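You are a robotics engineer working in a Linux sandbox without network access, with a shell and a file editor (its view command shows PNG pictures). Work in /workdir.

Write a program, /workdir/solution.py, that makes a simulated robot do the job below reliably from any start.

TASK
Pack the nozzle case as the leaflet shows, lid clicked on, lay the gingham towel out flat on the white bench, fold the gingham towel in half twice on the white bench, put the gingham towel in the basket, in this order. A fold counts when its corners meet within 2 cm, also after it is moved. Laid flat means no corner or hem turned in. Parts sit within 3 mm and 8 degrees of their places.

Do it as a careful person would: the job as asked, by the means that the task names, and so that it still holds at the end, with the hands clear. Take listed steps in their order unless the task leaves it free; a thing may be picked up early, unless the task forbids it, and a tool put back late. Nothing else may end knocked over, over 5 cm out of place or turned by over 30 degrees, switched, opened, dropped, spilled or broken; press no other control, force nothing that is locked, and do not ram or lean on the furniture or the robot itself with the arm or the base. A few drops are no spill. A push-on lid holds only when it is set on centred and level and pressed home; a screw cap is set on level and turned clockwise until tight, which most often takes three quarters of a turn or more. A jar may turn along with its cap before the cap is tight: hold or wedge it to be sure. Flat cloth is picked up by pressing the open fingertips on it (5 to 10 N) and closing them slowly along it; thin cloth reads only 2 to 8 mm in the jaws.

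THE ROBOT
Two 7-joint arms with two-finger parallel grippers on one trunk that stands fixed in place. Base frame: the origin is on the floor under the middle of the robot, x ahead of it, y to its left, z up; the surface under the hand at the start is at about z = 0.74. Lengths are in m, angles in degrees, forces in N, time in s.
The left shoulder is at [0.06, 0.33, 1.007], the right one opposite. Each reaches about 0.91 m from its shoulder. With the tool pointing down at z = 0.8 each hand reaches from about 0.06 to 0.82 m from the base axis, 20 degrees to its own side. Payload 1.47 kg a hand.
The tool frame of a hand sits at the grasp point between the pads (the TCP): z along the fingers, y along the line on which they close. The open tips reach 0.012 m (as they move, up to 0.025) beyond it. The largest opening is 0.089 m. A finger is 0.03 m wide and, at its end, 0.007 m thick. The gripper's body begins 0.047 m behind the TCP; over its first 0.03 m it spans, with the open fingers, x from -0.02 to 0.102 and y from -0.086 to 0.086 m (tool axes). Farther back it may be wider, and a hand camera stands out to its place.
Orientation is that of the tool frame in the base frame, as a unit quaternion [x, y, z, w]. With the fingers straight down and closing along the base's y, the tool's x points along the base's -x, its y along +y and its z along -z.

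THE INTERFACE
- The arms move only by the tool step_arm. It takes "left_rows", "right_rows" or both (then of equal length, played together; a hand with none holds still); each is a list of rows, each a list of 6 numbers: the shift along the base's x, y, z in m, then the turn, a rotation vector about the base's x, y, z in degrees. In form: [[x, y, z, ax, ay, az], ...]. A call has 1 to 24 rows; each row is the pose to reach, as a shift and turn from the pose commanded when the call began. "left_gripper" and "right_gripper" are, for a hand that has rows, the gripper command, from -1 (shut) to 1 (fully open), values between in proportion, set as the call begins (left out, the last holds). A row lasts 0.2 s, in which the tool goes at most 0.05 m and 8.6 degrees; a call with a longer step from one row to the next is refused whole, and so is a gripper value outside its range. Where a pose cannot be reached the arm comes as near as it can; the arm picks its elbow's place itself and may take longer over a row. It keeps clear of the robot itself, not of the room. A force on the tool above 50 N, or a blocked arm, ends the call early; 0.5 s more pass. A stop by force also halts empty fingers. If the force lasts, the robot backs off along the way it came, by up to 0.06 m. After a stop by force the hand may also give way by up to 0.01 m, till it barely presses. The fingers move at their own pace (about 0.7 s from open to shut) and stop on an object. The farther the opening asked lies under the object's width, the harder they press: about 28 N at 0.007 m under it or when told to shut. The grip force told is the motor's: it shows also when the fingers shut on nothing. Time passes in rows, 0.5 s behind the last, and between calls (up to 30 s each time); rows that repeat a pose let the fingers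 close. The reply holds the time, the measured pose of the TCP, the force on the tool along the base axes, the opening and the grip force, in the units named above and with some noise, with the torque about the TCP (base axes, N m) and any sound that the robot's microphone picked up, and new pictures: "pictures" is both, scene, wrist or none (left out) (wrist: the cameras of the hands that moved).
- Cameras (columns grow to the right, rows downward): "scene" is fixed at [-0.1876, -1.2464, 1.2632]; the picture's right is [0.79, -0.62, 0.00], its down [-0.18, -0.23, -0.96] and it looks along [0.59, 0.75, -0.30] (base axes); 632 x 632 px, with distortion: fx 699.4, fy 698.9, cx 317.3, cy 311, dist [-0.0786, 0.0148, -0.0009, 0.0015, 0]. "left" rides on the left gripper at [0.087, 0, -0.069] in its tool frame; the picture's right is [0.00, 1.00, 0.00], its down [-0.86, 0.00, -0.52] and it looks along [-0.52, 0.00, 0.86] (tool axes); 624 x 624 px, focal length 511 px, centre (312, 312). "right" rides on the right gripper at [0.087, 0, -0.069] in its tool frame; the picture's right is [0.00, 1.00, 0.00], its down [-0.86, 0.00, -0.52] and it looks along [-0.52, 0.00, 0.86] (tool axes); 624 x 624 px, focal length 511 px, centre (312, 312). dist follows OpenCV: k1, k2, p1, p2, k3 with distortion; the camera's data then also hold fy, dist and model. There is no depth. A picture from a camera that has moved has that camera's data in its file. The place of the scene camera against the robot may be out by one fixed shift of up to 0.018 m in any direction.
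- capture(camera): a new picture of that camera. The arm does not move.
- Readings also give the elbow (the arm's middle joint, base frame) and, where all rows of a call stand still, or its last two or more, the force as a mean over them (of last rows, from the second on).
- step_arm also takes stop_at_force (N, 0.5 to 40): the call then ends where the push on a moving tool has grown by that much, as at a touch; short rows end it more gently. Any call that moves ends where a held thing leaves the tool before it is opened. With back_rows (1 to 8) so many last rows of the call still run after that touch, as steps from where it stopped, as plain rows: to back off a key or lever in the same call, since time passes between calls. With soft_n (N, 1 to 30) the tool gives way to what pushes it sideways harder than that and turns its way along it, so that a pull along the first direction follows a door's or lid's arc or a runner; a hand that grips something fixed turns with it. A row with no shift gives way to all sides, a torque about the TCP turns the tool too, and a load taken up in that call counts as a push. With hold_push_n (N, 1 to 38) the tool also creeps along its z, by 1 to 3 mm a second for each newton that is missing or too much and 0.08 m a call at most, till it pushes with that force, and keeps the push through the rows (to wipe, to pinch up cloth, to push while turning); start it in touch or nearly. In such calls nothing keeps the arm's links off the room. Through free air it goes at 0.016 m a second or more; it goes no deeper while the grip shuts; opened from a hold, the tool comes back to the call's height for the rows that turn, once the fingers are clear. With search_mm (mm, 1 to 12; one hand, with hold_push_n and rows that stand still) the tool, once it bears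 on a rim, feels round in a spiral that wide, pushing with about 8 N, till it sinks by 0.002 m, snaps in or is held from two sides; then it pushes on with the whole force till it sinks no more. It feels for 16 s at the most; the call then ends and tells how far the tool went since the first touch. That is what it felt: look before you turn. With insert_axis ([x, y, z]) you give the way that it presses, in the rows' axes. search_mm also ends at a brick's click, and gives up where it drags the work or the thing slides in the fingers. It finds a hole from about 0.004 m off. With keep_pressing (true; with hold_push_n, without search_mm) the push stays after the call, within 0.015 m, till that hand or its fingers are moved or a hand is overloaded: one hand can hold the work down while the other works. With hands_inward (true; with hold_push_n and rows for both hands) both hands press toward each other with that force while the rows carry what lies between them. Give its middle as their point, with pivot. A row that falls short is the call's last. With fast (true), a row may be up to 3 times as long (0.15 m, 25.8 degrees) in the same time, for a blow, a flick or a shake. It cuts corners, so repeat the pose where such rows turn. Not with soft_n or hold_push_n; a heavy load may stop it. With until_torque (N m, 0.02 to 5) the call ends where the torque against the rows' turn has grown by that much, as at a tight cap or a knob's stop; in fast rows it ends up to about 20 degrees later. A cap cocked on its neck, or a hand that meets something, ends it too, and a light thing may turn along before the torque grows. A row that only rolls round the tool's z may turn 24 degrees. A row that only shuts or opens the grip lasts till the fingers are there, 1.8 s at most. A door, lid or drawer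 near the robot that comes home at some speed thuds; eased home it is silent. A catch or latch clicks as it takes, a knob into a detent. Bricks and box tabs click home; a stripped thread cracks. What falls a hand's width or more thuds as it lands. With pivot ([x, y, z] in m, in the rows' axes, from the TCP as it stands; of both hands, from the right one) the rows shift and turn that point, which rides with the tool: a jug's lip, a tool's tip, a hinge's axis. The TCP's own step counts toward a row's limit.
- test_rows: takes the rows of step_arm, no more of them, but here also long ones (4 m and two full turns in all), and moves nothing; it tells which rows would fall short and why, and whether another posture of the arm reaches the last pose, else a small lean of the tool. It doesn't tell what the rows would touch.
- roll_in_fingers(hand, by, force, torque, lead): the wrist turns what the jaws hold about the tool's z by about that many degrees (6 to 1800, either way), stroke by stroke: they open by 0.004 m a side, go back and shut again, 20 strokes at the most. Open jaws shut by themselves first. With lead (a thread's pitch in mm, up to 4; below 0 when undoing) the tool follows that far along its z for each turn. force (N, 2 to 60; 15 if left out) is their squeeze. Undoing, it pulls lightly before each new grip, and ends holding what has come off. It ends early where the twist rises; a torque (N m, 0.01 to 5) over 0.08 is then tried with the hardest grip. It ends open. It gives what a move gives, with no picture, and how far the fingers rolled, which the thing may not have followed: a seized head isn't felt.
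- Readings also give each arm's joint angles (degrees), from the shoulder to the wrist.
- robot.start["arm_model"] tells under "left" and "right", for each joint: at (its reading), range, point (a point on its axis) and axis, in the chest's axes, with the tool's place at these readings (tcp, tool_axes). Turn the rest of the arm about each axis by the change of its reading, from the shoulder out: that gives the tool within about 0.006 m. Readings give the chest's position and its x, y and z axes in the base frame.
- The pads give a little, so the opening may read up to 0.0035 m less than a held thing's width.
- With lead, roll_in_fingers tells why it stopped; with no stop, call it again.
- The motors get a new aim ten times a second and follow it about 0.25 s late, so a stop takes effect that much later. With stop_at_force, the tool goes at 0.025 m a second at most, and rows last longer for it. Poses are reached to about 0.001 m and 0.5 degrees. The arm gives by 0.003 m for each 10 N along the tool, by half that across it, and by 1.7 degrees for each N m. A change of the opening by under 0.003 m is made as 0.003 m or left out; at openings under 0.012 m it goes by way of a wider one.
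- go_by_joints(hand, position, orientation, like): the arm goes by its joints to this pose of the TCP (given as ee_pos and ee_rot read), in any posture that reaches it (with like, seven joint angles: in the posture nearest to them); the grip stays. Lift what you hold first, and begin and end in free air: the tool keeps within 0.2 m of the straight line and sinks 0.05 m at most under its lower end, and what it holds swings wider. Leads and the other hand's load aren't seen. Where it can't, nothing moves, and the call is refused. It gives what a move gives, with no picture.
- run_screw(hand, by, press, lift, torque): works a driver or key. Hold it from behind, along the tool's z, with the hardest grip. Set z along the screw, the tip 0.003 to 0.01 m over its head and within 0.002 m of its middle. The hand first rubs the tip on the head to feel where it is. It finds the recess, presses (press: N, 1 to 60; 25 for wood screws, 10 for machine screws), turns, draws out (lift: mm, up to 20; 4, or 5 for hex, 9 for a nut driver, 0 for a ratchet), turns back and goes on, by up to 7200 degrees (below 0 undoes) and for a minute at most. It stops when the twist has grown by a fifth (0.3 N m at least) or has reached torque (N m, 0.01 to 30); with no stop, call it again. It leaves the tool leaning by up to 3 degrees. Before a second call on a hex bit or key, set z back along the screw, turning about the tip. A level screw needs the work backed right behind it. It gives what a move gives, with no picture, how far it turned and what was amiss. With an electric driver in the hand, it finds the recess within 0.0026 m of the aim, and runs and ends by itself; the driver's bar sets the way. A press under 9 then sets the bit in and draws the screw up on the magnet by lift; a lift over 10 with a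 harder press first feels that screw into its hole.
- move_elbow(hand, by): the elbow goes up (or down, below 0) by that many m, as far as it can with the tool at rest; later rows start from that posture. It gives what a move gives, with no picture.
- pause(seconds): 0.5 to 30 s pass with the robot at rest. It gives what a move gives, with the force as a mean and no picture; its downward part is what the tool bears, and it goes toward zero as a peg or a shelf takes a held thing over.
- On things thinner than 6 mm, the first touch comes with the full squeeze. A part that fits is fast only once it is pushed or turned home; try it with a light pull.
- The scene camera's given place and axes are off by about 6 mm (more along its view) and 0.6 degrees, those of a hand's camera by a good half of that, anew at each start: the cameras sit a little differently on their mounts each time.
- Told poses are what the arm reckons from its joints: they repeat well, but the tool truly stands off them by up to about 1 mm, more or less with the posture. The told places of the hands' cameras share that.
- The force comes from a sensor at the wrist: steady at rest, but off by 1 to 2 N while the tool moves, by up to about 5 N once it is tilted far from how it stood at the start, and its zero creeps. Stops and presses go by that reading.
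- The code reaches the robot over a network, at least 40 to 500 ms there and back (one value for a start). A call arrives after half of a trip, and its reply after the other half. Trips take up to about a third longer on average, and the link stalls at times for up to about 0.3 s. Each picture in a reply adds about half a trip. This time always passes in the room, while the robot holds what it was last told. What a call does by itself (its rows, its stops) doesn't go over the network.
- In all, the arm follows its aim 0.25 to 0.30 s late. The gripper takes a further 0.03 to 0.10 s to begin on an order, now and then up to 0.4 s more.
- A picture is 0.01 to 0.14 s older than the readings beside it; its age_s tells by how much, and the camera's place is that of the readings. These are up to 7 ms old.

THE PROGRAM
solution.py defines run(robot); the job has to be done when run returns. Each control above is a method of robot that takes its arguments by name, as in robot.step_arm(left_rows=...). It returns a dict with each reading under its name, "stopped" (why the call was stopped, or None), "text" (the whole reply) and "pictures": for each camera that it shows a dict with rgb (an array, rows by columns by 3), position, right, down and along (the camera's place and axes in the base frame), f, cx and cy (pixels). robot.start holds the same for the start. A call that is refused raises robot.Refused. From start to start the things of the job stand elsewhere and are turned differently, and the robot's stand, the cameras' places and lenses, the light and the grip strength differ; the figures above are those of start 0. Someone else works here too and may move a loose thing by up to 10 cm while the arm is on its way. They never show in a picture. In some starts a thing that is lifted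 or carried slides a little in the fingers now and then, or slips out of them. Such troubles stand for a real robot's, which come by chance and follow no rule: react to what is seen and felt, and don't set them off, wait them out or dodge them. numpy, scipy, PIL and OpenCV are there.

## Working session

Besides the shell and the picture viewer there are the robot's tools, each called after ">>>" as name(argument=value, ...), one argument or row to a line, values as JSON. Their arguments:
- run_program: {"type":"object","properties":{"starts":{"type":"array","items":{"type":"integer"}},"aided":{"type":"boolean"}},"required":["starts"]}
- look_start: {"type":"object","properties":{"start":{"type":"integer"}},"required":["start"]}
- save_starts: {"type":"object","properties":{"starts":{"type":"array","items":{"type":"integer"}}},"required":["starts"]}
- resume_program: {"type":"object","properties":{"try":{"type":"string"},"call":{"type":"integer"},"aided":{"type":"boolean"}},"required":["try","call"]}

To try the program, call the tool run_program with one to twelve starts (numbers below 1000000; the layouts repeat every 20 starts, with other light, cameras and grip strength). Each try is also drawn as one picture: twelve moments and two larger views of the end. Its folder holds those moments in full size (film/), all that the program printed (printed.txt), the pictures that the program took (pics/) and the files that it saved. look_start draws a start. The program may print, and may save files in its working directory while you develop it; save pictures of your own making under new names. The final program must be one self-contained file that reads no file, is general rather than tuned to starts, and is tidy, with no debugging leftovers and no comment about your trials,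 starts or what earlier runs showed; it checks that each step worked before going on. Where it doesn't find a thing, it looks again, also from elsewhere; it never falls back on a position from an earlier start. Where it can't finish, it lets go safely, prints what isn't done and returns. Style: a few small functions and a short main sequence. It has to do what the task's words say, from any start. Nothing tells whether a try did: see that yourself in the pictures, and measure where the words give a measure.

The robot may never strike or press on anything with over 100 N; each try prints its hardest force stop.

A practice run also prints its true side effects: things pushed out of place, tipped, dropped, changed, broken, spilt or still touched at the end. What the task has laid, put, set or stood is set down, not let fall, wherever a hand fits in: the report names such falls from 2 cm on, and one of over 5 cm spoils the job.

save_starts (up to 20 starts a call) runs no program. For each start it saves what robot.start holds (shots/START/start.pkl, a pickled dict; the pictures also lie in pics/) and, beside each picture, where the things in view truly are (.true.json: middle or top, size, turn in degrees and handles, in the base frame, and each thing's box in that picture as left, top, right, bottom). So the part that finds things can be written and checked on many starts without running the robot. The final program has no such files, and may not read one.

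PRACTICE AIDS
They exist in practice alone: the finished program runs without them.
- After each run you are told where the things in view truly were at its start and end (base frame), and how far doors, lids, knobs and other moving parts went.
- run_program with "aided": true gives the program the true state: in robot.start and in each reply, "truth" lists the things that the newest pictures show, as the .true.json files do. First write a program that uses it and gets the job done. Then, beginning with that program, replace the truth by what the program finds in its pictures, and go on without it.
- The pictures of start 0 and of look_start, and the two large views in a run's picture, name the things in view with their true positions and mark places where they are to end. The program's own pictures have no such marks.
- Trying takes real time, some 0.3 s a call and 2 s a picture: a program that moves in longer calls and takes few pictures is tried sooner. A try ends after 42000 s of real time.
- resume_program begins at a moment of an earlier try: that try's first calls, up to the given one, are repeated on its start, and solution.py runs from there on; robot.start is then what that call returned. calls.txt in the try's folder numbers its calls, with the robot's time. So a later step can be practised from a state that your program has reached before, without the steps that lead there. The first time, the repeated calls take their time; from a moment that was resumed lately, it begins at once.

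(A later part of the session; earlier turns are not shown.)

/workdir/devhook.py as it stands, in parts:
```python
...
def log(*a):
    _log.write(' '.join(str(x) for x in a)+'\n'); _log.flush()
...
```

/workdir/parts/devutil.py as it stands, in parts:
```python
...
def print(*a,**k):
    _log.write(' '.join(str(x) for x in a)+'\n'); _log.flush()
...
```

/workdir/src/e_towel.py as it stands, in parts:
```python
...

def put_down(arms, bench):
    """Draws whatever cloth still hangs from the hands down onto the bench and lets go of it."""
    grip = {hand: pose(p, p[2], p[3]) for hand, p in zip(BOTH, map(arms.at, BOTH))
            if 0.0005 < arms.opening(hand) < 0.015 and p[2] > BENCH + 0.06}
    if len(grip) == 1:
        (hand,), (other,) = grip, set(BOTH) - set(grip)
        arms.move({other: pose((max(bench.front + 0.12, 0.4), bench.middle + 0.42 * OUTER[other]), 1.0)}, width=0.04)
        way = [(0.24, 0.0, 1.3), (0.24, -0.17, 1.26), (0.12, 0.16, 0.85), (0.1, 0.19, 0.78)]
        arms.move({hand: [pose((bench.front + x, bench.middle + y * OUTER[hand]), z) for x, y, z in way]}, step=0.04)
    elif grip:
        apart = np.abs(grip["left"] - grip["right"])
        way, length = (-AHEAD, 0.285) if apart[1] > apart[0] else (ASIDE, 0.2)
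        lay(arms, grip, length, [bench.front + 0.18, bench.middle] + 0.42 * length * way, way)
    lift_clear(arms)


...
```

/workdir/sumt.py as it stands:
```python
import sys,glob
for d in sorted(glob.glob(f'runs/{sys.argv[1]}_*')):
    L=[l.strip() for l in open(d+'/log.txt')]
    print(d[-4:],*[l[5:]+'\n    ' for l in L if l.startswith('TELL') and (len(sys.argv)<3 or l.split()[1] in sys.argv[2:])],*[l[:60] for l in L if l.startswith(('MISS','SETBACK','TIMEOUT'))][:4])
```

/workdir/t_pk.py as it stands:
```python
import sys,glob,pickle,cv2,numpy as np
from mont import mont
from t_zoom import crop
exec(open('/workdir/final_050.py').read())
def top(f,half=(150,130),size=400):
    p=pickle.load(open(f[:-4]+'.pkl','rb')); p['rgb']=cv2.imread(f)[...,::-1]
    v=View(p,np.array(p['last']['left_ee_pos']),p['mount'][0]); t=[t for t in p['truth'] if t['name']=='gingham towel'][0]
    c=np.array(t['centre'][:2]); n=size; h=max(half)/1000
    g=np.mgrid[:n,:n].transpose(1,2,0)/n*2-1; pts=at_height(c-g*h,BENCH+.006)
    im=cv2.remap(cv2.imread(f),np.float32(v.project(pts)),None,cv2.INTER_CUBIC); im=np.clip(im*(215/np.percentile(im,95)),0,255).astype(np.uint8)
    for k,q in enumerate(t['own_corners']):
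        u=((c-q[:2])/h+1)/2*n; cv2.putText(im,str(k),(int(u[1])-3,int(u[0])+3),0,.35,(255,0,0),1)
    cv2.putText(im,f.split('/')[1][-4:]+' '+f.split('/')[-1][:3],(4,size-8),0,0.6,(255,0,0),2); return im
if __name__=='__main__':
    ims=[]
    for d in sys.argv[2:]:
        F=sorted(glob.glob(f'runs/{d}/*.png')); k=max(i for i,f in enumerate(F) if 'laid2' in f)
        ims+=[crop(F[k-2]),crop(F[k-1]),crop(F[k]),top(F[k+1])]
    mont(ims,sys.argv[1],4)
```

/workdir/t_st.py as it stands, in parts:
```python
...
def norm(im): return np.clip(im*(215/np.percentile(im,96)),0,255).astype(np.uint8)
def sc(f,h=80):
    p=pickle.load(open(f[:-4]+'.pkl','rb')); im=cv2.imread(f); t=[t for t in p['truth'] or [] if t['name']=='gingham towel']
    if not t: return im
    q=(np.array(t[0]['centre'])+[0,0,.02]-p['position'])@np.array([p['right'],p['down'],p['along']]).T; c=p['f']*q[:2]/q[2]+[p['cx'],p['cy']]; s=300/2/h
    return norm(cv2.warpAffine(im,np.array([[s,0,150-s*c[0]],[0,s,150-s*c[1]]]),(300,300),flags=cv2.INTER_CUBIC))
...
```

>>> run_program(
  starts=[1502,1504,1506,1507,1510,1511,1512,1513,1514,1516,1517,1518],
  aided=true,
)

```text
start 1502: the program ran to its end; ended at 541 s after 286 calls; force stops 0; side effects: none; picture: runs/087_start1502/film.png
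truly, at the start (base frame, m): nozzle case middle [0.554, -0.355, 0.76], turned -86.0 degrees; large piping nozzle middle [0.465, -0.297, 0.764], turned -86.0 degrees; large piping nozzle middle [0.403, -0.344, 0.764], turned -86.0 degrees; large piping nozzle middle [0.471, -0.382, 0.764], turned -86.0 degrees; large piping nozzle middle [0.409, -0.43, 0.764], turned -86.0 degrees; small piping nozzle middle [0.4, -0.301, 0.759], turned -86.0 degrees; small piping nozzle middle [0.468, -0.34, 0.759], turned -86.0 degrees; small piping nozzle middle [0.406, -0.387, 0.759], turned -86.0 degrees; small piping nozzle middle [0.474, -0.425, 0.759], turned -86.0 degrees; nozzle case lid middle [0.639, -0.349, 0.769], turned -86.0 degrees; gingham towel middle [0.504, 0.023, 0.762], its own corners [[0.491, 0.047, 0.741], [0.573, -0.1, 0.745], [0.424, -0.082, 0.741], [0.467, 0.193, 0.761]], 21% lying open; white bench top [0.646, 0.045, 0.74], turned -90.0 degrees; draining tray middle [0.515, -0.358, 0.744], turned -86.0 degrees; basket middle [0.489, 0.397, 0.762], turned -79.0 degrees; nozzle leaflet middle [0.851, 0.082, 0.873], turned -89.0 degrees
truly, at the end (base frame, m): nozzle case middle [0.555, -0.356, 0.76], turned -86.0 degrees; large piping nozzle middle [0.465, -0.297, 0.764], turned -86.0 degrees; large piping nozzle middle [0.403, -0.345, 0.764], turned -86.0 degrees; large piping nozzle middle [0.471, -0.383, 0.764], turned -86.0 degrees; large piping nozzle middle [0.409, -0.43, 0.764], turned -86.0 degrees; small piping nozzle middle [0.401, -0.302, 0.759], turned -86.0 degrees; small piping nozzle middle [0.468, -0.34, 0.759], turned -86.0 degrees; small piping nozzle middle [0.406, -0.387, 0.759], turned -86.0 degrees; small piping nozzle middle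 [0.474, -0.426, 0.759], turned -86.0 degrees; nozzle case lid middle [0.639, -0.35, 0.769], turned -86.0 degrees; gingham towel middle [0.48, 0.386, 0.756], its own corners [[0.582, 0.324, 0.746], [0.587, 0.346, 0.746], [0.565, 0.338, 0.746], [0.571, 0.346, 0.746]], 21% lying open; white bench top [0.646, 0.045, 0.74], turned -90.0 degrees; draining tray middle [0.515, -0.359, 0.744], turned -86.0 degrees
timeout

start 1504: the program ran to its end; ended at 385 s after 221 calls; force stops 0; side effects: none; picture: runs/087_start1504/film.png
truly, at the start (base frame, m): nozzle case middle [0.503, -0.43, 0.76], turned -88.0 degrees; large piping nozzle middle [0.416, -0.369, 0.764], turned -88.0 degrees; large piping nozzle middle [0.353, -0.414, 0.764], turned -88.0 degrees; large piping nozzle middle [0.419, -0.455, 0.764], turned -88.0 degrees; large piping nozzle middle [0.356, -0.5, 0.764], turned -88.0 degrees; small piping nozzle middle [0.351, -0.371, 0.759], turned -88.0 degrees; small piping nozzle middle [0.418, -0.412, 0.759], turned -88.0 degrees; small piping nozzle middle [0.354, -0.457, 0.759], turned -88.0 degrees; small piping nozzle middle [0.421, -0.498, 0.759], turned -88.0 degrees; nozzle case lid middle [0.588, -0.427, 0.769], turned -88.0 degrees; gingham towel middle [0.454, -0.077, 0.762], its own corners [[0.441, -0.053, 0.741], [0.523, -0.2, 0.745], [0.374, -0.182, 0.741], [0.417, 0.093, 0.761]], 21% lying open; white bench top [0.596, -0.055, 0.74], turned -90.0 degrees; basket top [0.484, 0.351, 0.745], turned -87.0 degrees; draining tray middle [0.463, -0.432, 0.744], turned -88.0 degrees; nozzle leaflet middle [0.756, -0.03, 0.873], turned -81.0 degrees
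truly, at the end (base frame, m): nozzle case middle [0.503, -0.43, 0.76], turned -88.0 degrees; large piping nozzle middle [0.416, -0.369, 0.764], turned -88.0 degrees; large piping nozzle middle [0.353, -0.414, 0.764], turned -88.0 degrees; large piping nozzle middle [0.419, -0.455, 0.764], turned -88.0 degrees; large piping nozzle middle [0.356, -0.5, 0.764], turned -88.0 degrees; small piping nozzle middle [0.351, -0.371, 0.759], turned -88.0 degrees; small piping nozzle middle [0.418, -0.412, 0.759], turned -88.0 degrees; small piping nozzle middle [0.354, -0.457, 0.759], turned -88.0 degrees; small piping nozzle middle [0.421, -0.498, 0.759], turned -88.0 degrees; nozzle case lid middle [0.588, -0.427, 0.769], turned -88.0 degrees; gingham towel middle [0.458, 0.356, 0.75], its own corners [[0.567, 0.283, 0.756], [0.572, 0.299, 0.764], [0.568, 0.284, 0.746], [0.569, 0.284, 0.754]], 26% lying open; white bench top [0.596, -0.055, 0.74], turned -90.0 degrees; basket top [0.484, 0.351, 0.745], turned -87.0 degrees; basket middle [0.484, 0.351, 0.762], turned -87.0 degrees
The case is packed and shut, and the towel lies folded in the basket.

start 1506: the program ran to its end; ended at 441 s after 235 calls; force stops 0; side effects: none; picture: runs/087_start1506/film.png
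truly, at the start (base frame, m): nozzle case middle [0.503, -0.208, 0.76], turned -94.0 degrees; large piping nozzle middle [0.423, -0.138, 0.764], turned -94.0 degrees; large piping nozzle middle [0.355, -0.177, 0.764], turned -94.0 degrees; large piping nozzle middle [0.417, -0.224, 0.764], turned -94.0 degrees; large piping nozzle middle [0.35, -0.263, 0.764], turned -94.0 degrees; small piping nozzle middle [0.358, -0.134, 0.759], turned -94.0 degrees; small piping nozzle middle [0.42, -0.181, 0.759], turned -94.0 degrees; small piping nozzle middle [0.352, -0.22, 0.759], turned -94.0 degrees; small piping nozzle middle [0.415, -0.267, 0.759], turned -94.0 degrees; nozzle case lid middle [0.588, -0.213, 0.769], turned -94.0 degrees; gingham towel middle [0.454, 0.123, 0.762], its own corners [[0.441, 0.147, 0.741], [0.523, 0.0, 0.745], [0.374, 0.018, 0.741], [0.417, 0.293, 0.761]], 21% lying open; white bench top [0.596, 0.145, 0.74], turned -90.0 degrees; basket top [0.476, 0.564, 0.745], turned -90.0 degrees; draining tray middle [0.464, -0.205, 0.744], turned -94.0 degrees; nozzle leaflet middle [0.773, 0.165, 0.873], turned -100.0 degrees
truly, at the end (base frame, m): nozzle case middle [0.503, -0.208, 0.76], turned -94.0 degrees; large piping nozzle middle [0.417, -0.224, 0.764], turned -94.0 degrees; large piping nozzle middle [0.35, -0.263, 0.764], turned -94.0 degrees; small piping nozzle middle [0.42, -0.181, 0.759], turned -94.0 degrees; small piping nozzle middle [0.352, -0.22, 0.759], turned -94.0 degrees; small piping nozzle middle [0.415, -0.267, 0.759], turned -94.0 degrees; nozzle case lid middle [0.588, -0.213, 0.769], turned -94.0 degrees; gingham towel middle [0.485, 0.23, 0.744], its own corners [[0.498, 0.094, 0.744], [0.519, 0.1, 0.757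], [0.516, 0.102, 0.742], [0.522, 0.101, 0.746]], 27% lying open; basket top [0.476, 0.564, 0.745], turned -90.0 degrees; nozzle leaflet middle [0.773, 0.165, 0.873], turned -100.0 degrees; basket middle [0.476, 0.564, 0.762], turned -90.0 degrees; washing tub middle [0.798, 0.562, 0.782], turned 3.0 degrees
Stopped: a pose was out of reach. Not done: put it in the basket.

start 1507: the program ran to its end; ended at 270 s after 135 calls; force stops 0; side effects: none; picture: runs/087_start1507/film.png
truly, at the start (base frame, m): nozzle case middle [0.501, -0.234, 0.76], turned -92.0 degrees; large piping nozzle middle [0.418, -0.167, 0.764], turned -92.0 degrees; large piping nozzle middle [0.352, -0.208, 0.764], turned -92.0 degrees; large piping nozzle middle [0.415, -0.253, 0.764], turned -92.0 degrees; large piping nozzle middle [0.349, -0.294, 0.764], turned -92.0 degrees; small piping nozzle middle [0.353, -0.165, 0.759], turned -92.0 degrees; small piping nozzle middle [0.417, -0.21, 0.759], turned -92.0 degrees; small piping nozzle middle [0.35, -0.251, 0.759], turned -92.0 degrees; small piping nozzle middle [0.414, -0.296, 0.759], turned -92.0 degrees; nozzle case lid middle [0.586, -0.237, 0.769], turned -92.0 degrees; gingham towel middle [0.454, 0.123, 0.762], its own corners [[0.441, 0.147, 0.741], [0.523, 0.0, 0.745], [0.374, 0.018, 0.741], [0.417, 0.293, 0.761]], 21% lying open; white bench top [0.596, 0.145, 0.74], turned -90.0 degrees; basket top [0.471, 0.506, 0.745], turned -98.0 degrees; draining tray middle [0.461, -0.233, 0.744], turned -92.0 degrees; nozzle leaflet middle [0.778, 0.161, 0.873], turned -90.0 degrees; basket middle [0.471, 0.506, 0.762], turned -98.0 degrees
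truly, at the end (base frame, m): nozzle case middle [0.475, -0.223, 0.76], turned -90.0 degrees; large piping nozzle middle [0.39, -0.159, 0.764], turned -90.0 degrees; large piping nozzle middle [0.325, -0.202, 0.764], turned -90.0 degrees; large piping nozzle middle [0.39, -0.245, 0.764], turned -90.0 degrees; large piping nozzle middle [0.325, -0.288, 0.764], turned -90.0 degrees; small piping nozzle middle [0.325, -0.159, 0.759], turned -90.0 degrees; small piping nozzle middle [0.39, -0.202, 0.759], turned -90.0 degrees; small piping nozzle middle [0.325, -0.245, 0.759], turned -90.0 degrees; small piping nozzle middle [0.39, -0.288, 0.759], turned -90.0 degrees; nozzle case lid middle [0.56, -0.223, 0.769], turned -90.0 degrees; gingham towel middle [0.48, 0.292, 0.753], its own corners [[0.294, 0.341, 0.741], [0.445, 0.156, 0.741], [0.497, 0.141, 0.741], [0.582, 0.32, 0.786]], 27% lying open; white bench top [0.596, 0.145, 0.74], turned -90.0 degrees; basket top [0.471, 0.506, 0.745], turned -98.0 degrees; draining tray middle [0.435, -0.224, 0.744], turned -90.0 degrees; basket middle [0.471, 0.506, 0.762], turned -98.0 degrees; nozzle leaflet middle [0.778, 0.161, 0.873], turned -90.0 degrees
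Stopped: the towel does not lie flat. Not done: lay the towel flat, fold it twice, put it in the basket.

start 1510: the program ran to its end; ended at 413 s after 224 calls; force stops 0; side effects: none; picture: runs/087_start1510/film.png
truly, at the start (base frame, m): nozzle case middle [0.554, -0.278, 0.76], turned -92.0 degrees; large piping nozzle middle [0.472, -0.21, 0.764], turned -92.0 degrees; large piping nozzle middle [0.405, -0.25, 0.764], turned -92.0 degrees; large piping nozzle middle [0.468, -0.296, 0.764], turned -92.0 degrees; large piping nozzle middle [0.401, -0.336, 0.764], turned -92.0 degrees; small piping nozzle middle [0.407, -0.207, 0.759], turned -92.0 degrees; small piping nozzle middle [0.47, -0.253, 0.759], turned -92.0 degrees; small piping nozzle middle [0.403, -0.293, 0.759], turned -92.0 degrees; small piping nozzle middle [0.466, -0.339, 0.759], turned -92.0 degrees; nozzle case lid middle [0.639, -0.281, 0.769], turned -92.0 degrees; gingham towel middle [0.504, 0.073, 0.762], its own corners [[0.491, 0.097, 0.741], [0.573, -0.05, 0.745], [0.424, -0.032, 0.741], [0.467, 0.243, 0.761]], 21% lying open; white bench top [0.646, 0.095, 0.74], turned -90.0 degrees; basket top [0.479, 0.448, 0.745], turned -85.0 degrees; draining tray middle [0.514, -0.276, 0.744], turned -92.0 degrees; nozzle leaflet middle [0.805, 0.079, 0.873], turned -83.0 degrees; basket middle [0.479, 0.448, 0.762], turned -85.0 degrees
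truly, at the end (base frame, m): nozzle case middle [0.553, -0.281, 0.76], turned -91.0 degrees; large piping nozzle middle [0.47, -0.215, 0.764], turned -91.0 degrees; large piping nozzle middle [0.404, -0.257, 0.764], turned -91.0 degrees; large piping nozzle middle [0.468, -0.301, 0.764], turned -91.0 degrees; large piping nozzle middle [0.402, -0.343, 0.764], turned -91.0 degrees; small piping nozzle middle [0.405, -0.214, 0.759], turned -91.0 degrees; small piping nozzle middle [0.469, -0.258, 0.759], turned -91.0 degrees; small piping nozzle middle [0.403, -0.3, 0.759], turned -91.0 degrees; small piping nozzle middle [0.467, -0.344, 0.759], turned -91.0 degrees; nozzle case lid middle [0.638, -0.283, 0.769], turned -91.0 degrees; gingham towel middle [0.47, 0.46, 0.749], its own corners [[0.586, 0.378, 0.747], [0.589, 0.392, 0.747], [0.586, 0.408, 0.749], [0.587, 0.41, 0.75]], 27% lying open; white bench top [0.646, 0.095, 0.74], turned -90.0 degrees; basket top [0.479, 0.448, 0.745], turned -85.0 degrees; draining tray middle [0.513, -0.281, 0.744], turned -91.0 degrees; basket middle [0.479, 0.448, 0.762], turned -85.0 degrees; nozzle leaflet middle [0.805, 0.079, 0.873], turned -83.0 degrees
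The case is packed and shut, and the towel lies folded in the basket.

start 1511: the program ran to its end; ended at 458 s after 206 calls; force stops 0; side effects: nz towel is still touched; picture: runs/087_start1511/film.png
truly, at the start (base frame, m): nozzle case middle [0.501, -0.28, 0.76], turned -90.0 degrees; large piping nozzle middle [0.416, -0.216, 0.764], turned -90.0 degrees; large piping nozzle middle [0.351, -0.259, 0.764], turned -90.0 degrees; large piping nozzle middle [0.416, -0.302, 0.764], turned -90.0 degrees; large piping nozzle middle [0.351, -0.345, 0.764], turned -90.0 degrees; small piping nozzle middle [0.351, -0.216, 0.759], turned -90.0 degrees; small piping nozzle middle [0.416, -0.259, 0.759], turned -90.0 degrees; small piping nozzle middle [0.351, -0.302, 0.759], turned -90.0 degrees; small piping nozzle middle [0.416, -0.345, 0.759], turned -90.0 degrees; nozzle case lid middle [0.586, -0.28, 0.769], turned -90.0 degrees; gingham towel middle [0.454, 0.073, 0.762], its own corners [[0.441, 0.097, 0.741], [0.523, -0.05, 0.745], [0.374, -0.032, 0.741], [0.417, 0.243, 0.761]], 21% lying open; white bench top [0.596, 0.095, 0.74], turned -90.0 degrees; basket top [0.441, 0.454, 0.745], turned -99.0 degrees; draining tray middle [0.461, -0.28, 0.744], turned -90.0 degrees
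truly, at the end (base frame, m): nozzle case middle [0.501, -0.28, 0.76], turned -90.0 degrees; large piping nozzle middle [0.416, -0.302, 0.764], turned -90.0 degrees; large piping nozzle middle [0.351, -0.345, 0.764], turned -90.0 degrees; small piping nozzle middle [0.351, -0.302, 0.759], turned -90.0 degrees; small piping nozzle middle [0.416, -0.345, 0.759], turned -90.0 degrees; nozzle case lid middle [0.586, -0.28, 0.769], turned -90.0 degrees; gingham towel middle [0.424, 0.145, 0.754], its own corners [[0.49, 0.027, 0.745], [0.494, 0.032, 0.747], [0.501, 0.041, 0.745], [0.503, 0.04, 0.747]], 22% lying open; white bench top [0.596, 0.095, 0.74], turned -90.0 degrees; basket top [0.441, 0.454, 0.745], turned -99.0 degrees; basket middle [0.441, 0.454, 0.762], turned -99.0 degrees; nozzle leaflet middle [0.78, 0.11, 0.873], turned -105.0 degrees
Stopped: a pose was out of reach. Not done: put it in the basket.

start 1512: the program ran to its end; ended at 375 s after 212 calls; force stops 0; side effects: none; picture: runs/087_start1512/film.png
truly, at the start (base frame, m): nozzle case middle [0.605, -0.347, 0.76], turned -91.0 degrees; large piping nozzle middle [0.521, -0.281, 0.764], turned -91.0 degrees; large piping nozzle middle [0.455, -0.323, 0.764], turned -91.0 degrees; large piping nozzle middle [0.52, -0.367, 0.764], turned -91.0 degrees; large piping nozzle middle [0.454, -0.409, 0.764], turned -91.0 degrees; small piping nozzle middle [0.456, -0.28, 0.759], turned -91.0 degrees; small piping nozzle middle [0.52, -0.324, 0.759], turned -91.0 degrees; small piping nozzle middle [0.455, -0.366, 0.759], turned -91.0 degrees; small piping nozzle middle [0.519, -0.41, 0.759], turned -91.0 degrees; nozzle case lid middle [0.69, -0.348, 0.769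], turned -91.0 degrees; gingham towel middle [0.554, -0.027, 0.762], its own corners [[0.541, -0.003, 0.741], [0.623, -0.15, 0.745], [0.474, -0.132, 0.741], [0.517, 0.143, 0.761]], 21% lying open; white bench top [0.696, -0.005, 0.74], turned -90.0 degrees; basket top [0.534, 0.402, 0.745], turned -83.0 degrees; draining tray middle [0.565, -0.346, 0.744], turned -91.0 degrees; basket middle [0.534, 0.402, 0.762], turned -83.0 degrees
truly, at the end (base frame, m): nozzle case middle [0.605, -0.347, 0.76], turned -91.0 degrees; large piping nozzle middle [0.55, -0.289, 0.764], turned -96.0 degrees; large piping nozzle middle [0.455, -0.323, 0.764], turned -91.0 degrees; large piping nozzle middle [0.52, -0.367, 0.764], turned -91.0 degrees; large piping nozzle middle [0.454, -0.409, 0.764], turned -91.0 degrees; small piping nozzle middle [0.456, -0.28, 0.759], turned -91.0 degrees; small piping nozzle middle [0.52, -0.324, 0.759], turned -91.0 degrees; small piping nozzle middle [0.455, -0.366, 0.759], turned -91.0 degrees; small piping nozzle middle [0.519, -0.41, 0.759], turned -91.0 degrees; nozzle case lid middle [0.69, -0.348, 0.769], turned -91.0 degrees; gingham towel middle [0.52, 0.413, 0.75], its own corners [[0.635, 0.347, 0.753], [0.641, 0.359, 0.758], [0.638, 0.354, 0.746], [0.634, 0.35, 0.75]], 26% lying open; white bench top [0.696, -0.005, 0.74], turned -90.0 degrees; basket top [0.534, 0.402, 0.745], turned -83.0 degrees; basket middle [0.534, 0.402, 0.762], turned -83.0 degrees; draining tray middle [0.565, -0.346, 0.744], turned -91.0 degrees
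The case is packed and shut, and the towel lies folded in the basket.

start 1513: the program ran to its end; ended at 517 s after 279 calls; force stops 0; side effects: none; picture: runs/087_start1513/film.png
truly, at the start (base frame, m): nozzle case middle [0.453, -0.385, 0.76], turned -93.0 degrees; large piping nozzle middle [0.372, -0.316, 0.764], turned -93.0 degrees; large piping nozzle middle [0.305, -0.355, 0.764], turned -93.0 degrees; large piping nozzle middle [0.367, -0.402, 0.764], turned -93.0 degrees; large piping nozzle middle [0.3, -0.441, 0.764], turned -93.0 degrees; small piping nozzle middle [0.307, -0.312, 0.759], turned -93.0 degrees; small piping nozzle middle [0.37, -0.359, 0.759], turned -93.0 degrees; small piping nozzle middle [0.302, -0.398, 0.759], turned -93.0 degrees; small piping nozzle middle [0.365, -0.445, 0.759], turned -93.0 degrees; nozzle case lid middle [0.538, -0.39, 0.769], turned -93.0 degrees; gingham towel middle [0.404, -0.027, 0.762], its own corners [[0.391, -0.003, 0.741], [0.473, -0.15, 0.745], [0.324, -0.132, 0.741], [0.367, 0.143, 0.761]], 21% lying open; white bench top [0.546, -0.005, 0.74], turned -90.0 degrees; draining tray middle [0.413, -0.383, 0.744], turned -93.0 degrees; nozzle leaflet middle [0.716, -0.041, 0.873], turned -84.0 degrees
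truly, at the end (base frame, m): nozzle case middle [0.453, -0.385, 0.76], turned -93.0 degrees; large piping nozzle middle [0.372, -0.316, 0.764], turned -93.0 degrees; large piping nozzle middle [0.305, -0.355, 0.764], turned -93.0 degrees; large piping nozzle middle [0.367, -0.402, 0.764], turned -93.0 degrees; large piping nozzle middle [0.3, -0.441, 0.764], turned -93.0 degrees; small piping nozzle middle [0.307, -0.312, 0.759], turned -93.0 degrees; small piping nozzle middle [0.37, -0.359, 0.759], turned -93.0 degrees; small piping nozzle middle [0.302, -0.398, 0.759], turned -93.0 degrees; small piping nozzle middle [0.365, -0.445, 0.759], turned -93.0 degrees; nozzle case lid middle [0.538, -0.39, 0.769], turned -93.0 degrees; gingham towel middle [0.369, -0.046, 0.745], its own corners [[0.485, 0.1, 0.741], [0.487, 0.088, 0.742], [0.452, -0.108, 0.741], [0.442, -0.19, 0.742]], 42% lying open; white bench top [0.546, -0.005, 0.74], turned -90.0 degrees; basket top [0.399, 0.371, 0.745], turned -89.0 degrees; draining tray middle [0.413, -0.383, 0.744], turned -93.0 degrees; basket middle [0.399, 0.371, 0.762], turned -89.0 degrees; nozzle leaflet middle [0.716, -0.041, 0.873], turned -84.0 degrees
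Stopped: the towel does not lie flat. Not done: fold it twice, put it in the basket.

start 1514: the program ran to its end; ended at 471 s after 256 calls; force stops 0; side effects: none; picture: runs/087_start1514/film.png
truly, at the start (base frame, m): nozzle case middle [0.651, -0.28, 0.76], turned -90.0 degrees; large piping nozzle middle [0.566, -0.216, 0.764], turned -90.0 degrees; large piping nozzle middle [0.501, -0.259, 0.764], turned -90.0 degrees; large piping nozzle middle [0.566, -0.302, 0.764], turned -90.0 degrees; large piping nozzle middle [0.501, -0.345, 0.764], turned -90.0 degrees; small piping nozzle middle [0.501, -0.216, 0.759], turned -90.0 degrees; small piping nozzle middle [0.566, -0.259, 0.759], turned -90.0 degrees; small piping nozzle middle [0.501, -0.302, 0.759], turned -90.0 degrees; small piping nozzle middle [0.566, -0.345, 0.759], turned -90.0 degrees; nozzle case lid middle [0.736, -0.28, 0.769], turned -90.0 degrees; gingham towel middle [0.604, 0.073, 0.762], its own corners [[0.591, 0.097, 0.741], [0.673, -0.05, 0.745], [0.524, -0.032, 0.741], [0.567, 0.243, 0.761]], 21% lying open; white bench top [0.746, 0.095, 0.74], turned -90.0 degrees; basket top [0.591, 0.497, 0.745], turned -88.0 degrees; draining tray middle [0.611, -0.28, 0.744], turned -90.0 degrees
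truly, at the end (base frame, m): nozzle case middle [0.651, -0.28, 0.76], turned -90.0 degrees; large piping nozzle middle [0.566, -0.216, 0.764], turned -90.0 degrees; large piping nozzle middle [0.501, -0.259, 0.764], turned -90.0 degrees; large piping nozzle middle [0.566, -0.302, 0.764], turned -90.0 degrees; large piping nozzle middle [0.501, -0.345, 0.764], turned -90.0 degrees; small piping nozzle middle [0.501, -0.216, 0.759], turned -90.0 degrees; small piping nozzle middle [0.566, -0.259, 0.759], turned -90.0 degrees; small piping nozzle middle [0.501, -0.302, 0.759], turned -90.0 degrees; small piping nozzle middle [0.566, -0.345, 0.759], turned -90.0 degrees; nozzle case lid middle [0.736, -0.28, 0.769], turned -90.0 degrees; gingham towel middle [0.577, 0.507, 0.75], its own corners [[0.69, 0.439, 0.746], [0.696, 0.453, 0.748], [0.677, 0.416, 0.753], [0.696, 0.444, 0.758]], 28% lying open; white bench top [0.746, 0.095, 0.74], turned -90.0 degrees; basket top [0.591, 0.497, 0.745], turned -88.0 degrees; draining tray middle [0.611, -0.28, 0.744], turned -90.0 degrees; basket middle [0.591, 0.497, 0.762], turned -88.0 degrees
The case is packed and shut, and the towel lies folded in the basket.

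start 1516: the program ran to its end; ended at 435 s after 218 calls; force stops 0; side effects: none; picture: runs/087_start1516/film.png
truly, at the start (base frame, m): nozzle case middle [0.601, -0.38, 0.76], turned -90.0 degrees; large piping nozzle middle [0.516, -0.316, 0.764], turned -90.0 degrees; large piping nozzle middle [0.451, -0.359, 0.764], turned -90.0 degrees; large piping nozzle middle [0.516, -0.402, 0.764], turned -90.0 degrees; large piping nozzle middle [0.451, -0.445, 0.764], turned -90.0 degrees; small piping nozzle middle [0.451, -0.316, 0.759], turned -90.0 degrees; small piping nozzle middle [0.516, -0.359, 0.759], turned -90.0 degrees; small piping nozzle middle [0.451, -0.402, 0.759], turned -90.0 degrees; small piping nozzle middle [0.516, -0.445, 0.759], turned -90.0 degrees; nozzle case lid middle [0.686, -0.38, 0.769], turned -90.0 degrees; gingham towel middle [0.554, -0.027, 0.762], its own corners [[0.541, -0.003, 0.741], [0.623, -0.15, 0.745], [0.474, -0.132, 0.741], [0.517, 0.143, 0.761]], 21% lying open; white bench top [0.696, -0.005, 0.74], turned -90.0 degrees; basket top [0.541, 0.351, 0.745], turned -99.0 degrees; draining tray middle [0.561, -0.38, 0.744], turned -90.0 degrees
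truly, at the end (base frame, m): nozzle case middle [0.61, -0.383, 0.76], turned -91.0 degrees; large piping nozzle middle [0.526, -0.317, 0.764], turned -91.0 degrees; large piping nozzle middle [0.46, -0.359, 0.764], turned -91.0 degrees; large piping nozzle middle [0.525, -0.403, 0.764], turned -91.0 degrees; large piping nozzle middle [0.459, -0.445, 0.764], turned -91.0 degrees; small piping nozzle middle [0.461, -0.316, 0.759], turned -91.0 degrees; small piping nozzle middle [0.525, -0.36, 0.759], turned -91.0 degrees; small piping nozzle middle [0.46, -0.402, 0.759], turned -91.0 degrees; small piping nozzle middle [0.524, -0.446, 0.759], turned -91.0 degrees; nozzle case lid middle [0.695, -0.384, 0.769], turned -91.0 degrees; gingham towel middle [0.522, 0.368, 0.75], its own corners [[0.617, 0.277, 0.751], [0.629, 0.29, 0.749], [0.614, 0.28, 0.746], [0.615, 0.281, 0.749]], 25% lying open; white bench top [0.696, -0.005, 0.74], turned -90.0 degrees; basket top [0.541, 0.351, 0.745], turned -99.0 degrees; basket middle [0.541, 0.351, 0.762], turned -99.0 degrees; draining tray middle [0.57, -0.383, 0.744], turned -91.0 degrees
The case is packed and shut, and the towel lies folded in the basket.

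start 1517: the program ran to its end; ended at 540 s after 256 calls; force stops 0; side effects: none; picture: runs/087_start1517/film.png
truly, at the start (base frame, m): nozzle case middle [0.552, -0.269, 0.76], turned -89.0 degrees; large piping nozzle middle [0.466, -0.206, 0.764], turned -89.0 degrees; large piping nozzle middle [0.402, -0.25, 0.764], turned -89.0 degrees; large piping nozzle middle [0.467, -0.292, 0.764], turned -89.0 degrees; large piping nozzle middle [0.403, -0.336, 0.764], turned -89.0 degrees; small piping nozzle middle [0.401, -0.207, 0.759], turned -89.0 degrees; small piping nozzle middle [0.467, -0.249, 0.759], turned -89.0 degrees; small piping nozzle middle [0.402, -0.293, 0.759], turned -89.0 degrees; small piping nozzle middle [0.468, -0.335, 0.759], turned -89.0 degrees; nozzle case lid middle [0.637, -0.268, 0.769], turned -89.0 degrees; gingham towel middle [0.504, 0.073, 0.762], its own corners [[0.491, 0.097, 0.741], [0.573, -0.05, 0.745], [0.424, -0.032, 0.741], [0.467, 0.243, 0.761]], 21% lying open; white bench top [0.646, 0.095, 0.74], turned -90.0 degrees; draining tray middle [0.512, -0.27, 0.744], turned -89.0 degrees
truly, at the end (base frame, m): nozzle case middle [0.552, -0.269, 0.76], turned -89.0 degrees; large piping nozzle middle [0.466, -0.206, 0.764], turned -89.0 degrees; large piping nozzle middle [0.402, -0.25, 0.764], turned -89.0 degrees; large piping nozzle middle [0.467, -0.292, 0.764], turned -89.0 degrees; large piping nozzle middle [0.403, -0.336, 0.764], turned -89.0 degrees; small piping nozzle middle [0.401, -0.207, 0.759], turned -89.0 degrees; small piping nozzle middle [0.467, -0.249, 0.759], turned -89.0 degrees; small piping nozzle middle [0.402, -0.293, 0.759], turned -89.0 degrees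; small piping nozzle middle [0.468, -0.335, 0.759], turned -89.0 degrees; nozzle case lid middle [0.637, -0.268, 0.769], turned -89.0 degrees; gingham towel middle [0.45, 0.158, 0.744], its own corners [[0.526, 0.044, 0.75], [0.535, 0.052, 0.75], [0.534, 0.053, 0.746], [0.535, 0.054, 0.747]], 26% lying open; white bench top [0.646, 0.095, 0.74], turned -90.0 degrees; basket middle [0.499, 0.455, 0.762], turned -88.0 degrees; nozzle leaflet middle [0.86, 0.108, 0.873], turned -93.0 degrees
timeout

start 1518: the program ran to its end; ended at 537 s after 272 calls; force stops 0; side effects: none; picture: runs/087_start1518/film.png
truly, at the start (base frame, m): nozzle case middle [0.45, -0.24, 0.76], turned -89.0 degrees; large piping nozzle middle [0.365, -0.176, 0.764], turned -89.0 degrees; large piping nozzle middle [0.3, -0.22, 0.764], turned -89.0 degrees; large piping nozzle middle [0.366, -0.262, 0.764], turned -89.0 degrees; large piping nozzle middle [0.301, -0.306, 0.764], turned -89.0 degrees; small piping nozzle middle [0.3, -0.177, 0.759], turned -89.0 degrees; small piping nozzle middle [0.365, -0.219, 0.759], turned -89.0 degrees; small piping nozzle middle [0.301, -0.263, 0.759], turned -89.0 degrees; small piping nozzle middle [0.366, -0.305, 0.759], turned -89.0 degrees; nozzle case lid middle [0.535, -0.239, 0.769], turned -89.0 degrees; gingham towel middle [0.404, 0.123, 0.762], its own corners [[0.391, 0.147, 0.741], [0.473, 0.0, 0.745], [0.324, 0.018, 0.741], [0.367, 0.293, 0.761]], 21% lying open; white bench top [0.546, 0.145, 0.74], turned -90.0 degrees; basket top [0.413, 0.528, 0.745], turned -89.0 degrees; nozzle leaflet middle [0.714, 0.114, 0.873], turned -99.0 degrees; draining tray middle [0.41, -0.24, 0.744], turned -89.0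 degrees
truly, at the end (base frame, m): nozzle case middle [0.45, -0.24, 0.76], turned -89.0 degrees; large piping nozzle middle [0.365, -0.176, 0.764], turned -89.0 degrees; large piping nozzle middle [0.3, -0.22, 0.764], turned -89.0 degrees; large piping nozzle middle [0.366, -0.262, 0.764], turned -89.0 degrees; large piping nozzle middle [0.301, -0.306, 0.764], turned -89.0 degrees; small piping nozzle middle [0.3, -0.177, 0.759], turned -89.0 degrees; small piping nozzle middle [0.365, -0.219, 0.759], turned -89.0 degrees; small piping nozzle middle [0.301, -0.263, 0.759], turned -89.0 degrees; small piping nozzle middle [0.366, -0.305, 0.759], turned -89.0 degrees; nozzle case lid middle [0.535, -0.239, 0.769], turned -89.0 degrees; gingham towel middle [0.411, 0.539, 0.75], its own corners [[0.523, 0.455, 0.754], [0.524, 0.462, 0.754], [0.512, 0.461, 0.746], [0.512, 0.458, 0.749]], 26% lying open; white bench top [0.546, 0.145, 0.74], turned -90.0 degrees; basket top [0.413, 0.528, 0.745], turned -89.0 degrees; draining tray middle [0.41, -0.24, 0.744], turned -89.0 degrees; basket middle [0.413, 0.528, 0.762], turned -89.0 degrees; nozzle leaflet middle [0.714, 0.114, 0.873], turned -99.0 degrees
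The case is packed and shut, and the towel lies folded in the basket.
```

```bash
cd /workdir; cat > sum4.py <<'E'
import sys,glob,re
# sum4.py RUN [starts]: one compact story per try
for d in sorted(glob.glob(f'runs/{sys.argv[1]}_*')):
    if len(sys.argv)>2 and d[-2:] not in sys.argv[2:]: continue
    out=[]
    for l in open(d+'/log.txt'):
        l=l.strip(); w=l.split()
        if l.startswith('STATE') and (w[1].startswith(('spread','start')) or w[1] in('flat',) or 'miss' in w[1]): out.append(w[1].replace('spread','')+':'+w[-1][1:4 if w[-1][0]=='0' else 3] if w[-1][0]=='0' else w[1].replace('spread','')+':1')
        elif l.startswith('TELL'):
            if w[1]=='once': out.append('\n   once y%s x%s z%s'%(','.join(w[4:8]),','.join(w[9:13]),','.join(w[14:18])))
            elif w[1] in('laid','basket'): out.append('%s %s y%s x%s z%s'%(w[1].upper(),w[2],','.join(w[4:8]),','.join(w[9:13]),','.join(w[14:18])))
            elif w[1]=='shut': out.append('Y'+w[-2]+' X'+w[-1])
            elif w[1]=='crease': out.append('cr'+w[-2]+'/'+w[-1])
            elif w[1]=='end': out.append('end'+w[-1])
        elif l.startswith(('SETBACK','TIMEOUT')): out.append('!'+re.sub(r"Setback|[()']|SETBACK ",'',l)[:48])
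        elif l.startswith('STEP') and w[1] in('put_down',): out.append('[pd]')
    print(d[-4:],*out)
E
python3 sum4.py 087
```

```text
1502 start:.21 f1:.85 n1:.95 n-1:1 flat:1 
   once y161,147,-157,-150 x5,-7,-1,2 z10,11,1,9 Y3.6 X6.8 LAID 19/19 y-12,2,4,6 x-2,0,0,2 z5,4,1,3 cr5.2/3.9 end5.2 !stow the towel does not lie folded on the bench  !TIMEOUT
1504 start:.21 f1:.90 n1:.98 flat:.99 
   once y158,156,-157,-157 x5,-2,-3,-1 z8,1,1,13 Y2.6 X4.8 LAID 11/23 y-2,8,-3,-2 x-2,-2,1,2 z12,21,1,10 cr3.8/3.5 end4.5 BASKET 17/24 y-4,12,-4,-4 x-2,3,-1,0 z16,24,6,14
1506 start:.21 f1:.97 n1:.99 flat:1 
   once y158,156,-160,-154 x4,0,-4,2 z6,1,5,8 Y2.7 X4.0 LAID 23/23 y-12,3,2,6 x-9,5,-1,6 z6,17,2,6 cr4.4/4.4 !stow stopped in row 4 left hand: the arm was blo fold2miss:.26 cr4.8/3.6 !stow stopped in row 4 left hand: the arm was blo
1507 start:.21 f1:.86 n1:.27 n1:.27 [pd] f1miss:.27 [pd] f1miss:.27 [pd] f1miss:.27 [pd] f1miss:.27 [pd] f1miss:.27 !flatten the towel does not lie flat f1miss:.27 [pd] f1miss:.27 [pd] f1miss:.27 [pd] f1miss:.27 [pd] f1miss:.27 [pd] f1miss:.27 [pd] f1miss:.27 [pd] f1miss:.27 !flatten the towel does not lie flat
1510 start:.21 f1:.93 n1:1 flat:1 
   once y158,158,-160,-154 x4,-1,-1,-1 z4,3,5,12 Y3.5 X6.6 LAID 20/20 y-11,-3,6,8 x-3,-1,1,2 z6,6,4,5 cr3.2/2.8 end3.8 BASKET 32/32 y-19,-5,11,13 x-1,2,-1,0 z7,7,9,10
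1511 start:.21 f1:.95 n1:.99 flat:1 
   once y157,157,-157,-158 x6,-3,-2,0 z11,9,7,10 Y2.3 X6.5 LAID 16/16 y-9,-2,5,5 x-3,-1,1,4 z8,10,6,9 cr3.6/4.3 !stow a pose was out of reach
1512 start:.21 f1:.94 n1:.99 flat:1 
   once y156,158,-158,-157 x2,0,0,-2 z3,1,1,15 Y2.7 X6.1 LAID 9/13 y-4,4,1,0 x-4,2,2,0 z9,14,1,7 cr4.2/3.4 end4.2 BASKET 13/14 y-6,6,2,-2 x-2,4,1,-3 z13,18,6,10
1513 start:.21 f1:.90 [pd] n1miss:.90 [pd] n1miss:.90 n1:.99 flat:1 
   once y156,153,-153,-156 x12,10,-22,0 z2,1,1,27 Y3.2 X4.7 !fold_again a pose was out of reach [pd] fold2miss:.38 fold2miss:.38 [pd] f1missmiss:.41 [pd] f1miss:.41 [pd] f1miss:.41 [pd] f1miss:.41 [pd] f1miss:.41 [pd] f1miss:.41 [pd] f1miss:.41 !flatten the towel does not lie flat f1miss:.41 f1miss:.41 [pd] f1miss:.41 [pd] f1miss:.41 [pd] f1miss:.41 [pd] f1miss:.41 [pd] f1miss:.41 [pd] f1miss:.41 [pd] f1miss:.41 !flatten the towel does not lie flat
1514 start:.21 f1:.89 n1:.94 n-1:.99 flat:1 
   once y-162,-154,160,156 x1,5,-1,-5 z1,5,7,1 Y2.3 X2.0 LAID 30/31 y-4,9,-14,8 x2,6,-14,6 z1,3,10,22 cr3.6/2.6 end4.0 BASKET 42/42 y1,15,-22,6 x0,6,-13,6 z6,8,13,18
1516 start:.21 f1:.90 n1:.99 flat:.99 
   once y159,154,-160,-154 x4,-1,-2,-2 z4,4,1,13 Y3.2 X3.8 LAID 14/14 y-5,7,-3,2 x-4,4,0,0 z11,10,1,9 cr3.5/3.2 end3.5 BASKET 18/18 y-5,8,-2,-1 x-2,10,-5,-4 z11,9,6,9
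1517 start:.21 f1:.87 n1:.94 n-1:.99 flat:1 
   once y158,156,-160,-154 x3,4,-3,-4 z2,1,6,14 Y2.7 X6.7 LAID 11/13 y-6,3,1,3 x-4,2,1,2 z14,12,7,7 cr3.5/3.2 !stow stopped in row 4 left hand: the arm was blo !TIMEOUT
1518 start:.21 f1:.84 n1:.95 flat:1 
   once y155,161,-157,-160 x6,1,-3,-3 z1,1,1,8 !fold_again missed a layer of the towel [pd] fold2miss:.50 
   once y154,160,-156,-158 x10,7,-8,-9 z1,1,1,8 Y2.4 X6.4 LAID 6/17 y-3,0,3,-1 x-1,1,0,1 z17,17,1,3 cr9.6/2.0 end4.0 BASKET 13/15 y-4,3,2,-1 x5,6,-6,-6 z14,14,6,9
```

```bash
cd /workdir
for s in 06 17 11 13; do echo == $s; grep -B3 -m1 -E "^SETBACK (stow|fold_again)" runs/087_start15$s/log.txt | grep -v TRUE | cut -c1-330; done; grep -A8 "TELL crease" runs/087_start1506/log.txt | grep -v TRUE | head -4 | cut -c1-400; grep -B8 -m1 "TELL crease" runs/087_start1506/log.txt | grep "l\[\|r\[" | cut -c1-160
```

```text
== 06
MISS take_crease a pose was out of reach
    356.7 l[0.4627, 0.1785, 0.7925]y171 F[-0.6, 0.0, -0.4] o39.9 e[0.16, 0.3, 1.29] r[0.342, 0.1978, 0.8649]y396 F[-0.4, -0.4, 0.0] o39.9 e[0.1, -0.14, 1.24] w0.040  
    359.9 l[0.4629, 0.1761, 0.8269]y172 F[-0.5, -1.5, -0.3] o39.9 e[0.17, 0.45, 1.26] r[0.3418, 0.1973, 0.8676]y396 F[0.5, -0.3, 0.4] o39.9 e[0.1, -0.14, 1.23]   STOP stopped in row 4 (left hand): the arm was blocked (arm near the other arm); the commanded pose is now the meas
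SETBACK stow Setback('stopped in row 4 (left hand): the arm was blocked (arm near the other arm); the commanded pose is now the measured one')
== 17
MISS take_crease a pose was out of reach
    536.8 l[0.4692, 0.1702, 0.7921]y174 F[-0.4, 0.8, 0.8] o39.7 e[0.17, 0.3, 1.28] r[0.3458, 0.1846, 0.8705]y399 F[0.4, 0.1, -0.2] o40.0 e[0.16, -0.18, 1.25] w0.040  
    540.1 l[0.468, 0.1682, 0.8236]y174 F[-0.9, -1.2, 0.7] o39.7 e[0.18, 0.44, 1.26] r[0.3457, 0.1841, 0.8709]y399 F[0.8, 0.4, 0.8] o40.0 e[0.16, -0.18, 1.24]   STOP stopped in row 4 (left hand): the arm was blocked (arm near the other arm); the commanded pose is now the meas
SETBACK stow Setback('stopped in row 4 (left hand): the arm was blocked (arm near the other arm); the commanded pose is now the measured one')
== 11
MISS take_crease a pose was out of reach
    453.6 l[0.4481, 0.1649, 0.7918]y172 F[-0.6, 0.1, -0.1] o39.6 e[0.15, 0.29, 1.29] r[0.3267, 0.1836, 0.8601]y397 F[0.1, 0.0, -0.3] o39.6 e[0.17, -0.19, 1.25] w0.040  
    455.0 l[0.448, 0.1655, 0.8139]y173 F[-0.3, 0.2, -0.5] o39.6 e[0.13, 0.3, 1.29] r[0.3261, 0.183, 0.8629]y398 F[0.0, -0.1, 0.3] o39.6 e[0.17, -0.19, 1.25]   
SETBACK stow Setback('a pose was out of reach')
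== 13
  > corner_shift ( [ 0.4931 -0.0147] -45.7252 0.7440 0.0600) = [-0.0198 -0.0076]
    323.4 l[0.4544, 0.0099, 0.8074]y174 F[-0.1, -1.1, -1.7] o3.2 e[0.15, 0.16, 1.23] r[0.2553, 0.0324, 0.8058]y352 F[0.6, -0.2, 0.2] o4.7 e[0.03, -0.24, 1.29]   
MISS fold_again a pose was out of reach
SETBACK fold_again Setback('a pose was out of reach')
TELL crease 24/25 y -7 0 3 3 x -14 6 1 8 z 3 16 1 5 t118 o 4.4 4.4
    352.8 l[0.4626, 0.1787, 0.7928]y171 F[-0.7, 0.0, -0.5] o4.0 e[0.16, 0.31, 1.29] r[0.3499, 0.1987, 0.8034]y397 F[-0.2, -0.7, 0.4] o4.0 e[0.07, -0.12, 1.22]   
    353.9 r[0.3502, 0.1985, 0.8034]y397 F[-0.1, -0.6, 0.2] o27.9 e[0.07, -0.12, 1.22] w0.028  
    355.4 r[0.3421, 0.1978, 0.8651]y396 F[-0.2, -0.6, 0.1] o27.9 e[0.1, -0.14, 1.24]   
    336.9 r[0.3605, 0.1719, 0.8678]y396 F[0.1, -0.7, 0.0] o4.4 e[0.11, -0.2, 1.27]   
    338.9 l[0.5075, 0.2136, 0.8763]y171 F[-1.9, -0.5, -1.1] o60.1 e[0.23, 0.32, 1.25] w0.060  
    340.0 l[0.4826, 0.1877, 0.8296]y171 F[-1.8, -0.5, -0.5] o60.1 e[0.23, 0.3, 1.25]   
    342.6 l[0.4621, 0.1657, 0.7939]y171 F[-1.8, -0.4, -0.8] o60.1 e[0.23, 0.3, 1.25]  {'stop_at_force': 4} 
    343.6 l[0.462, 0.1658, 0.7939]y171 F[-1.8, -0.7, -1.0] o39.9 e[0.23, 0.3, 1.25] w0.040  
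    344.8 l[0.462, 0.1658, 0.7939]y171 F[-1.6, -0.4, -0.7] o19.9 e[0.23, 0.3, 1.25] w0.020  
    350.5 l[0.462, 0.1658, 0.7939]y171 F[-2.1, -0.5, -0.8] o4.4 e[0.23, 0.3, 1.25] w0.000  
```

```bash
cd /workdir && python3 - <<'E'
import cv2,glob,numpy as np
from t_st import sc,norm
rows=[]
for s in ('02','04','06','10','14'):
    d=f'runs/087_start15{s}'; W=sorted(glob.glob(d+'/w*.png')); k=[i for i,f in enumerate(W) if 'shut' in f][0]
    pick=[W[k-1],W[k+2],[f for f in W if 'placed.' in f][0],[f for f in W if 'crease' in f][0]]
    ims=[norm(cv2.imread(f)[150:480,147:477]) for f in pick]+[sc(glob.glob(d+'/*scene_crease.png')[0],70)]
    from t_pk import top
    F=sorted(glob.glob(d+'/[0-9]*.png')); j=[i for i,f in enumerate(F) if 'scene_laid.' in f][0]
    ims.insert(3,top([f for f in F[j:] if 'left_overview' in f][0]))
    rows.append(np.hstack([cv2.resize(i,(220,220),interpolation=cv2.INTER_AREA) for i in ims]))
cv2.imwrite('v/a.png',np.vstack(rows))
E
```

```text
(no output)
```

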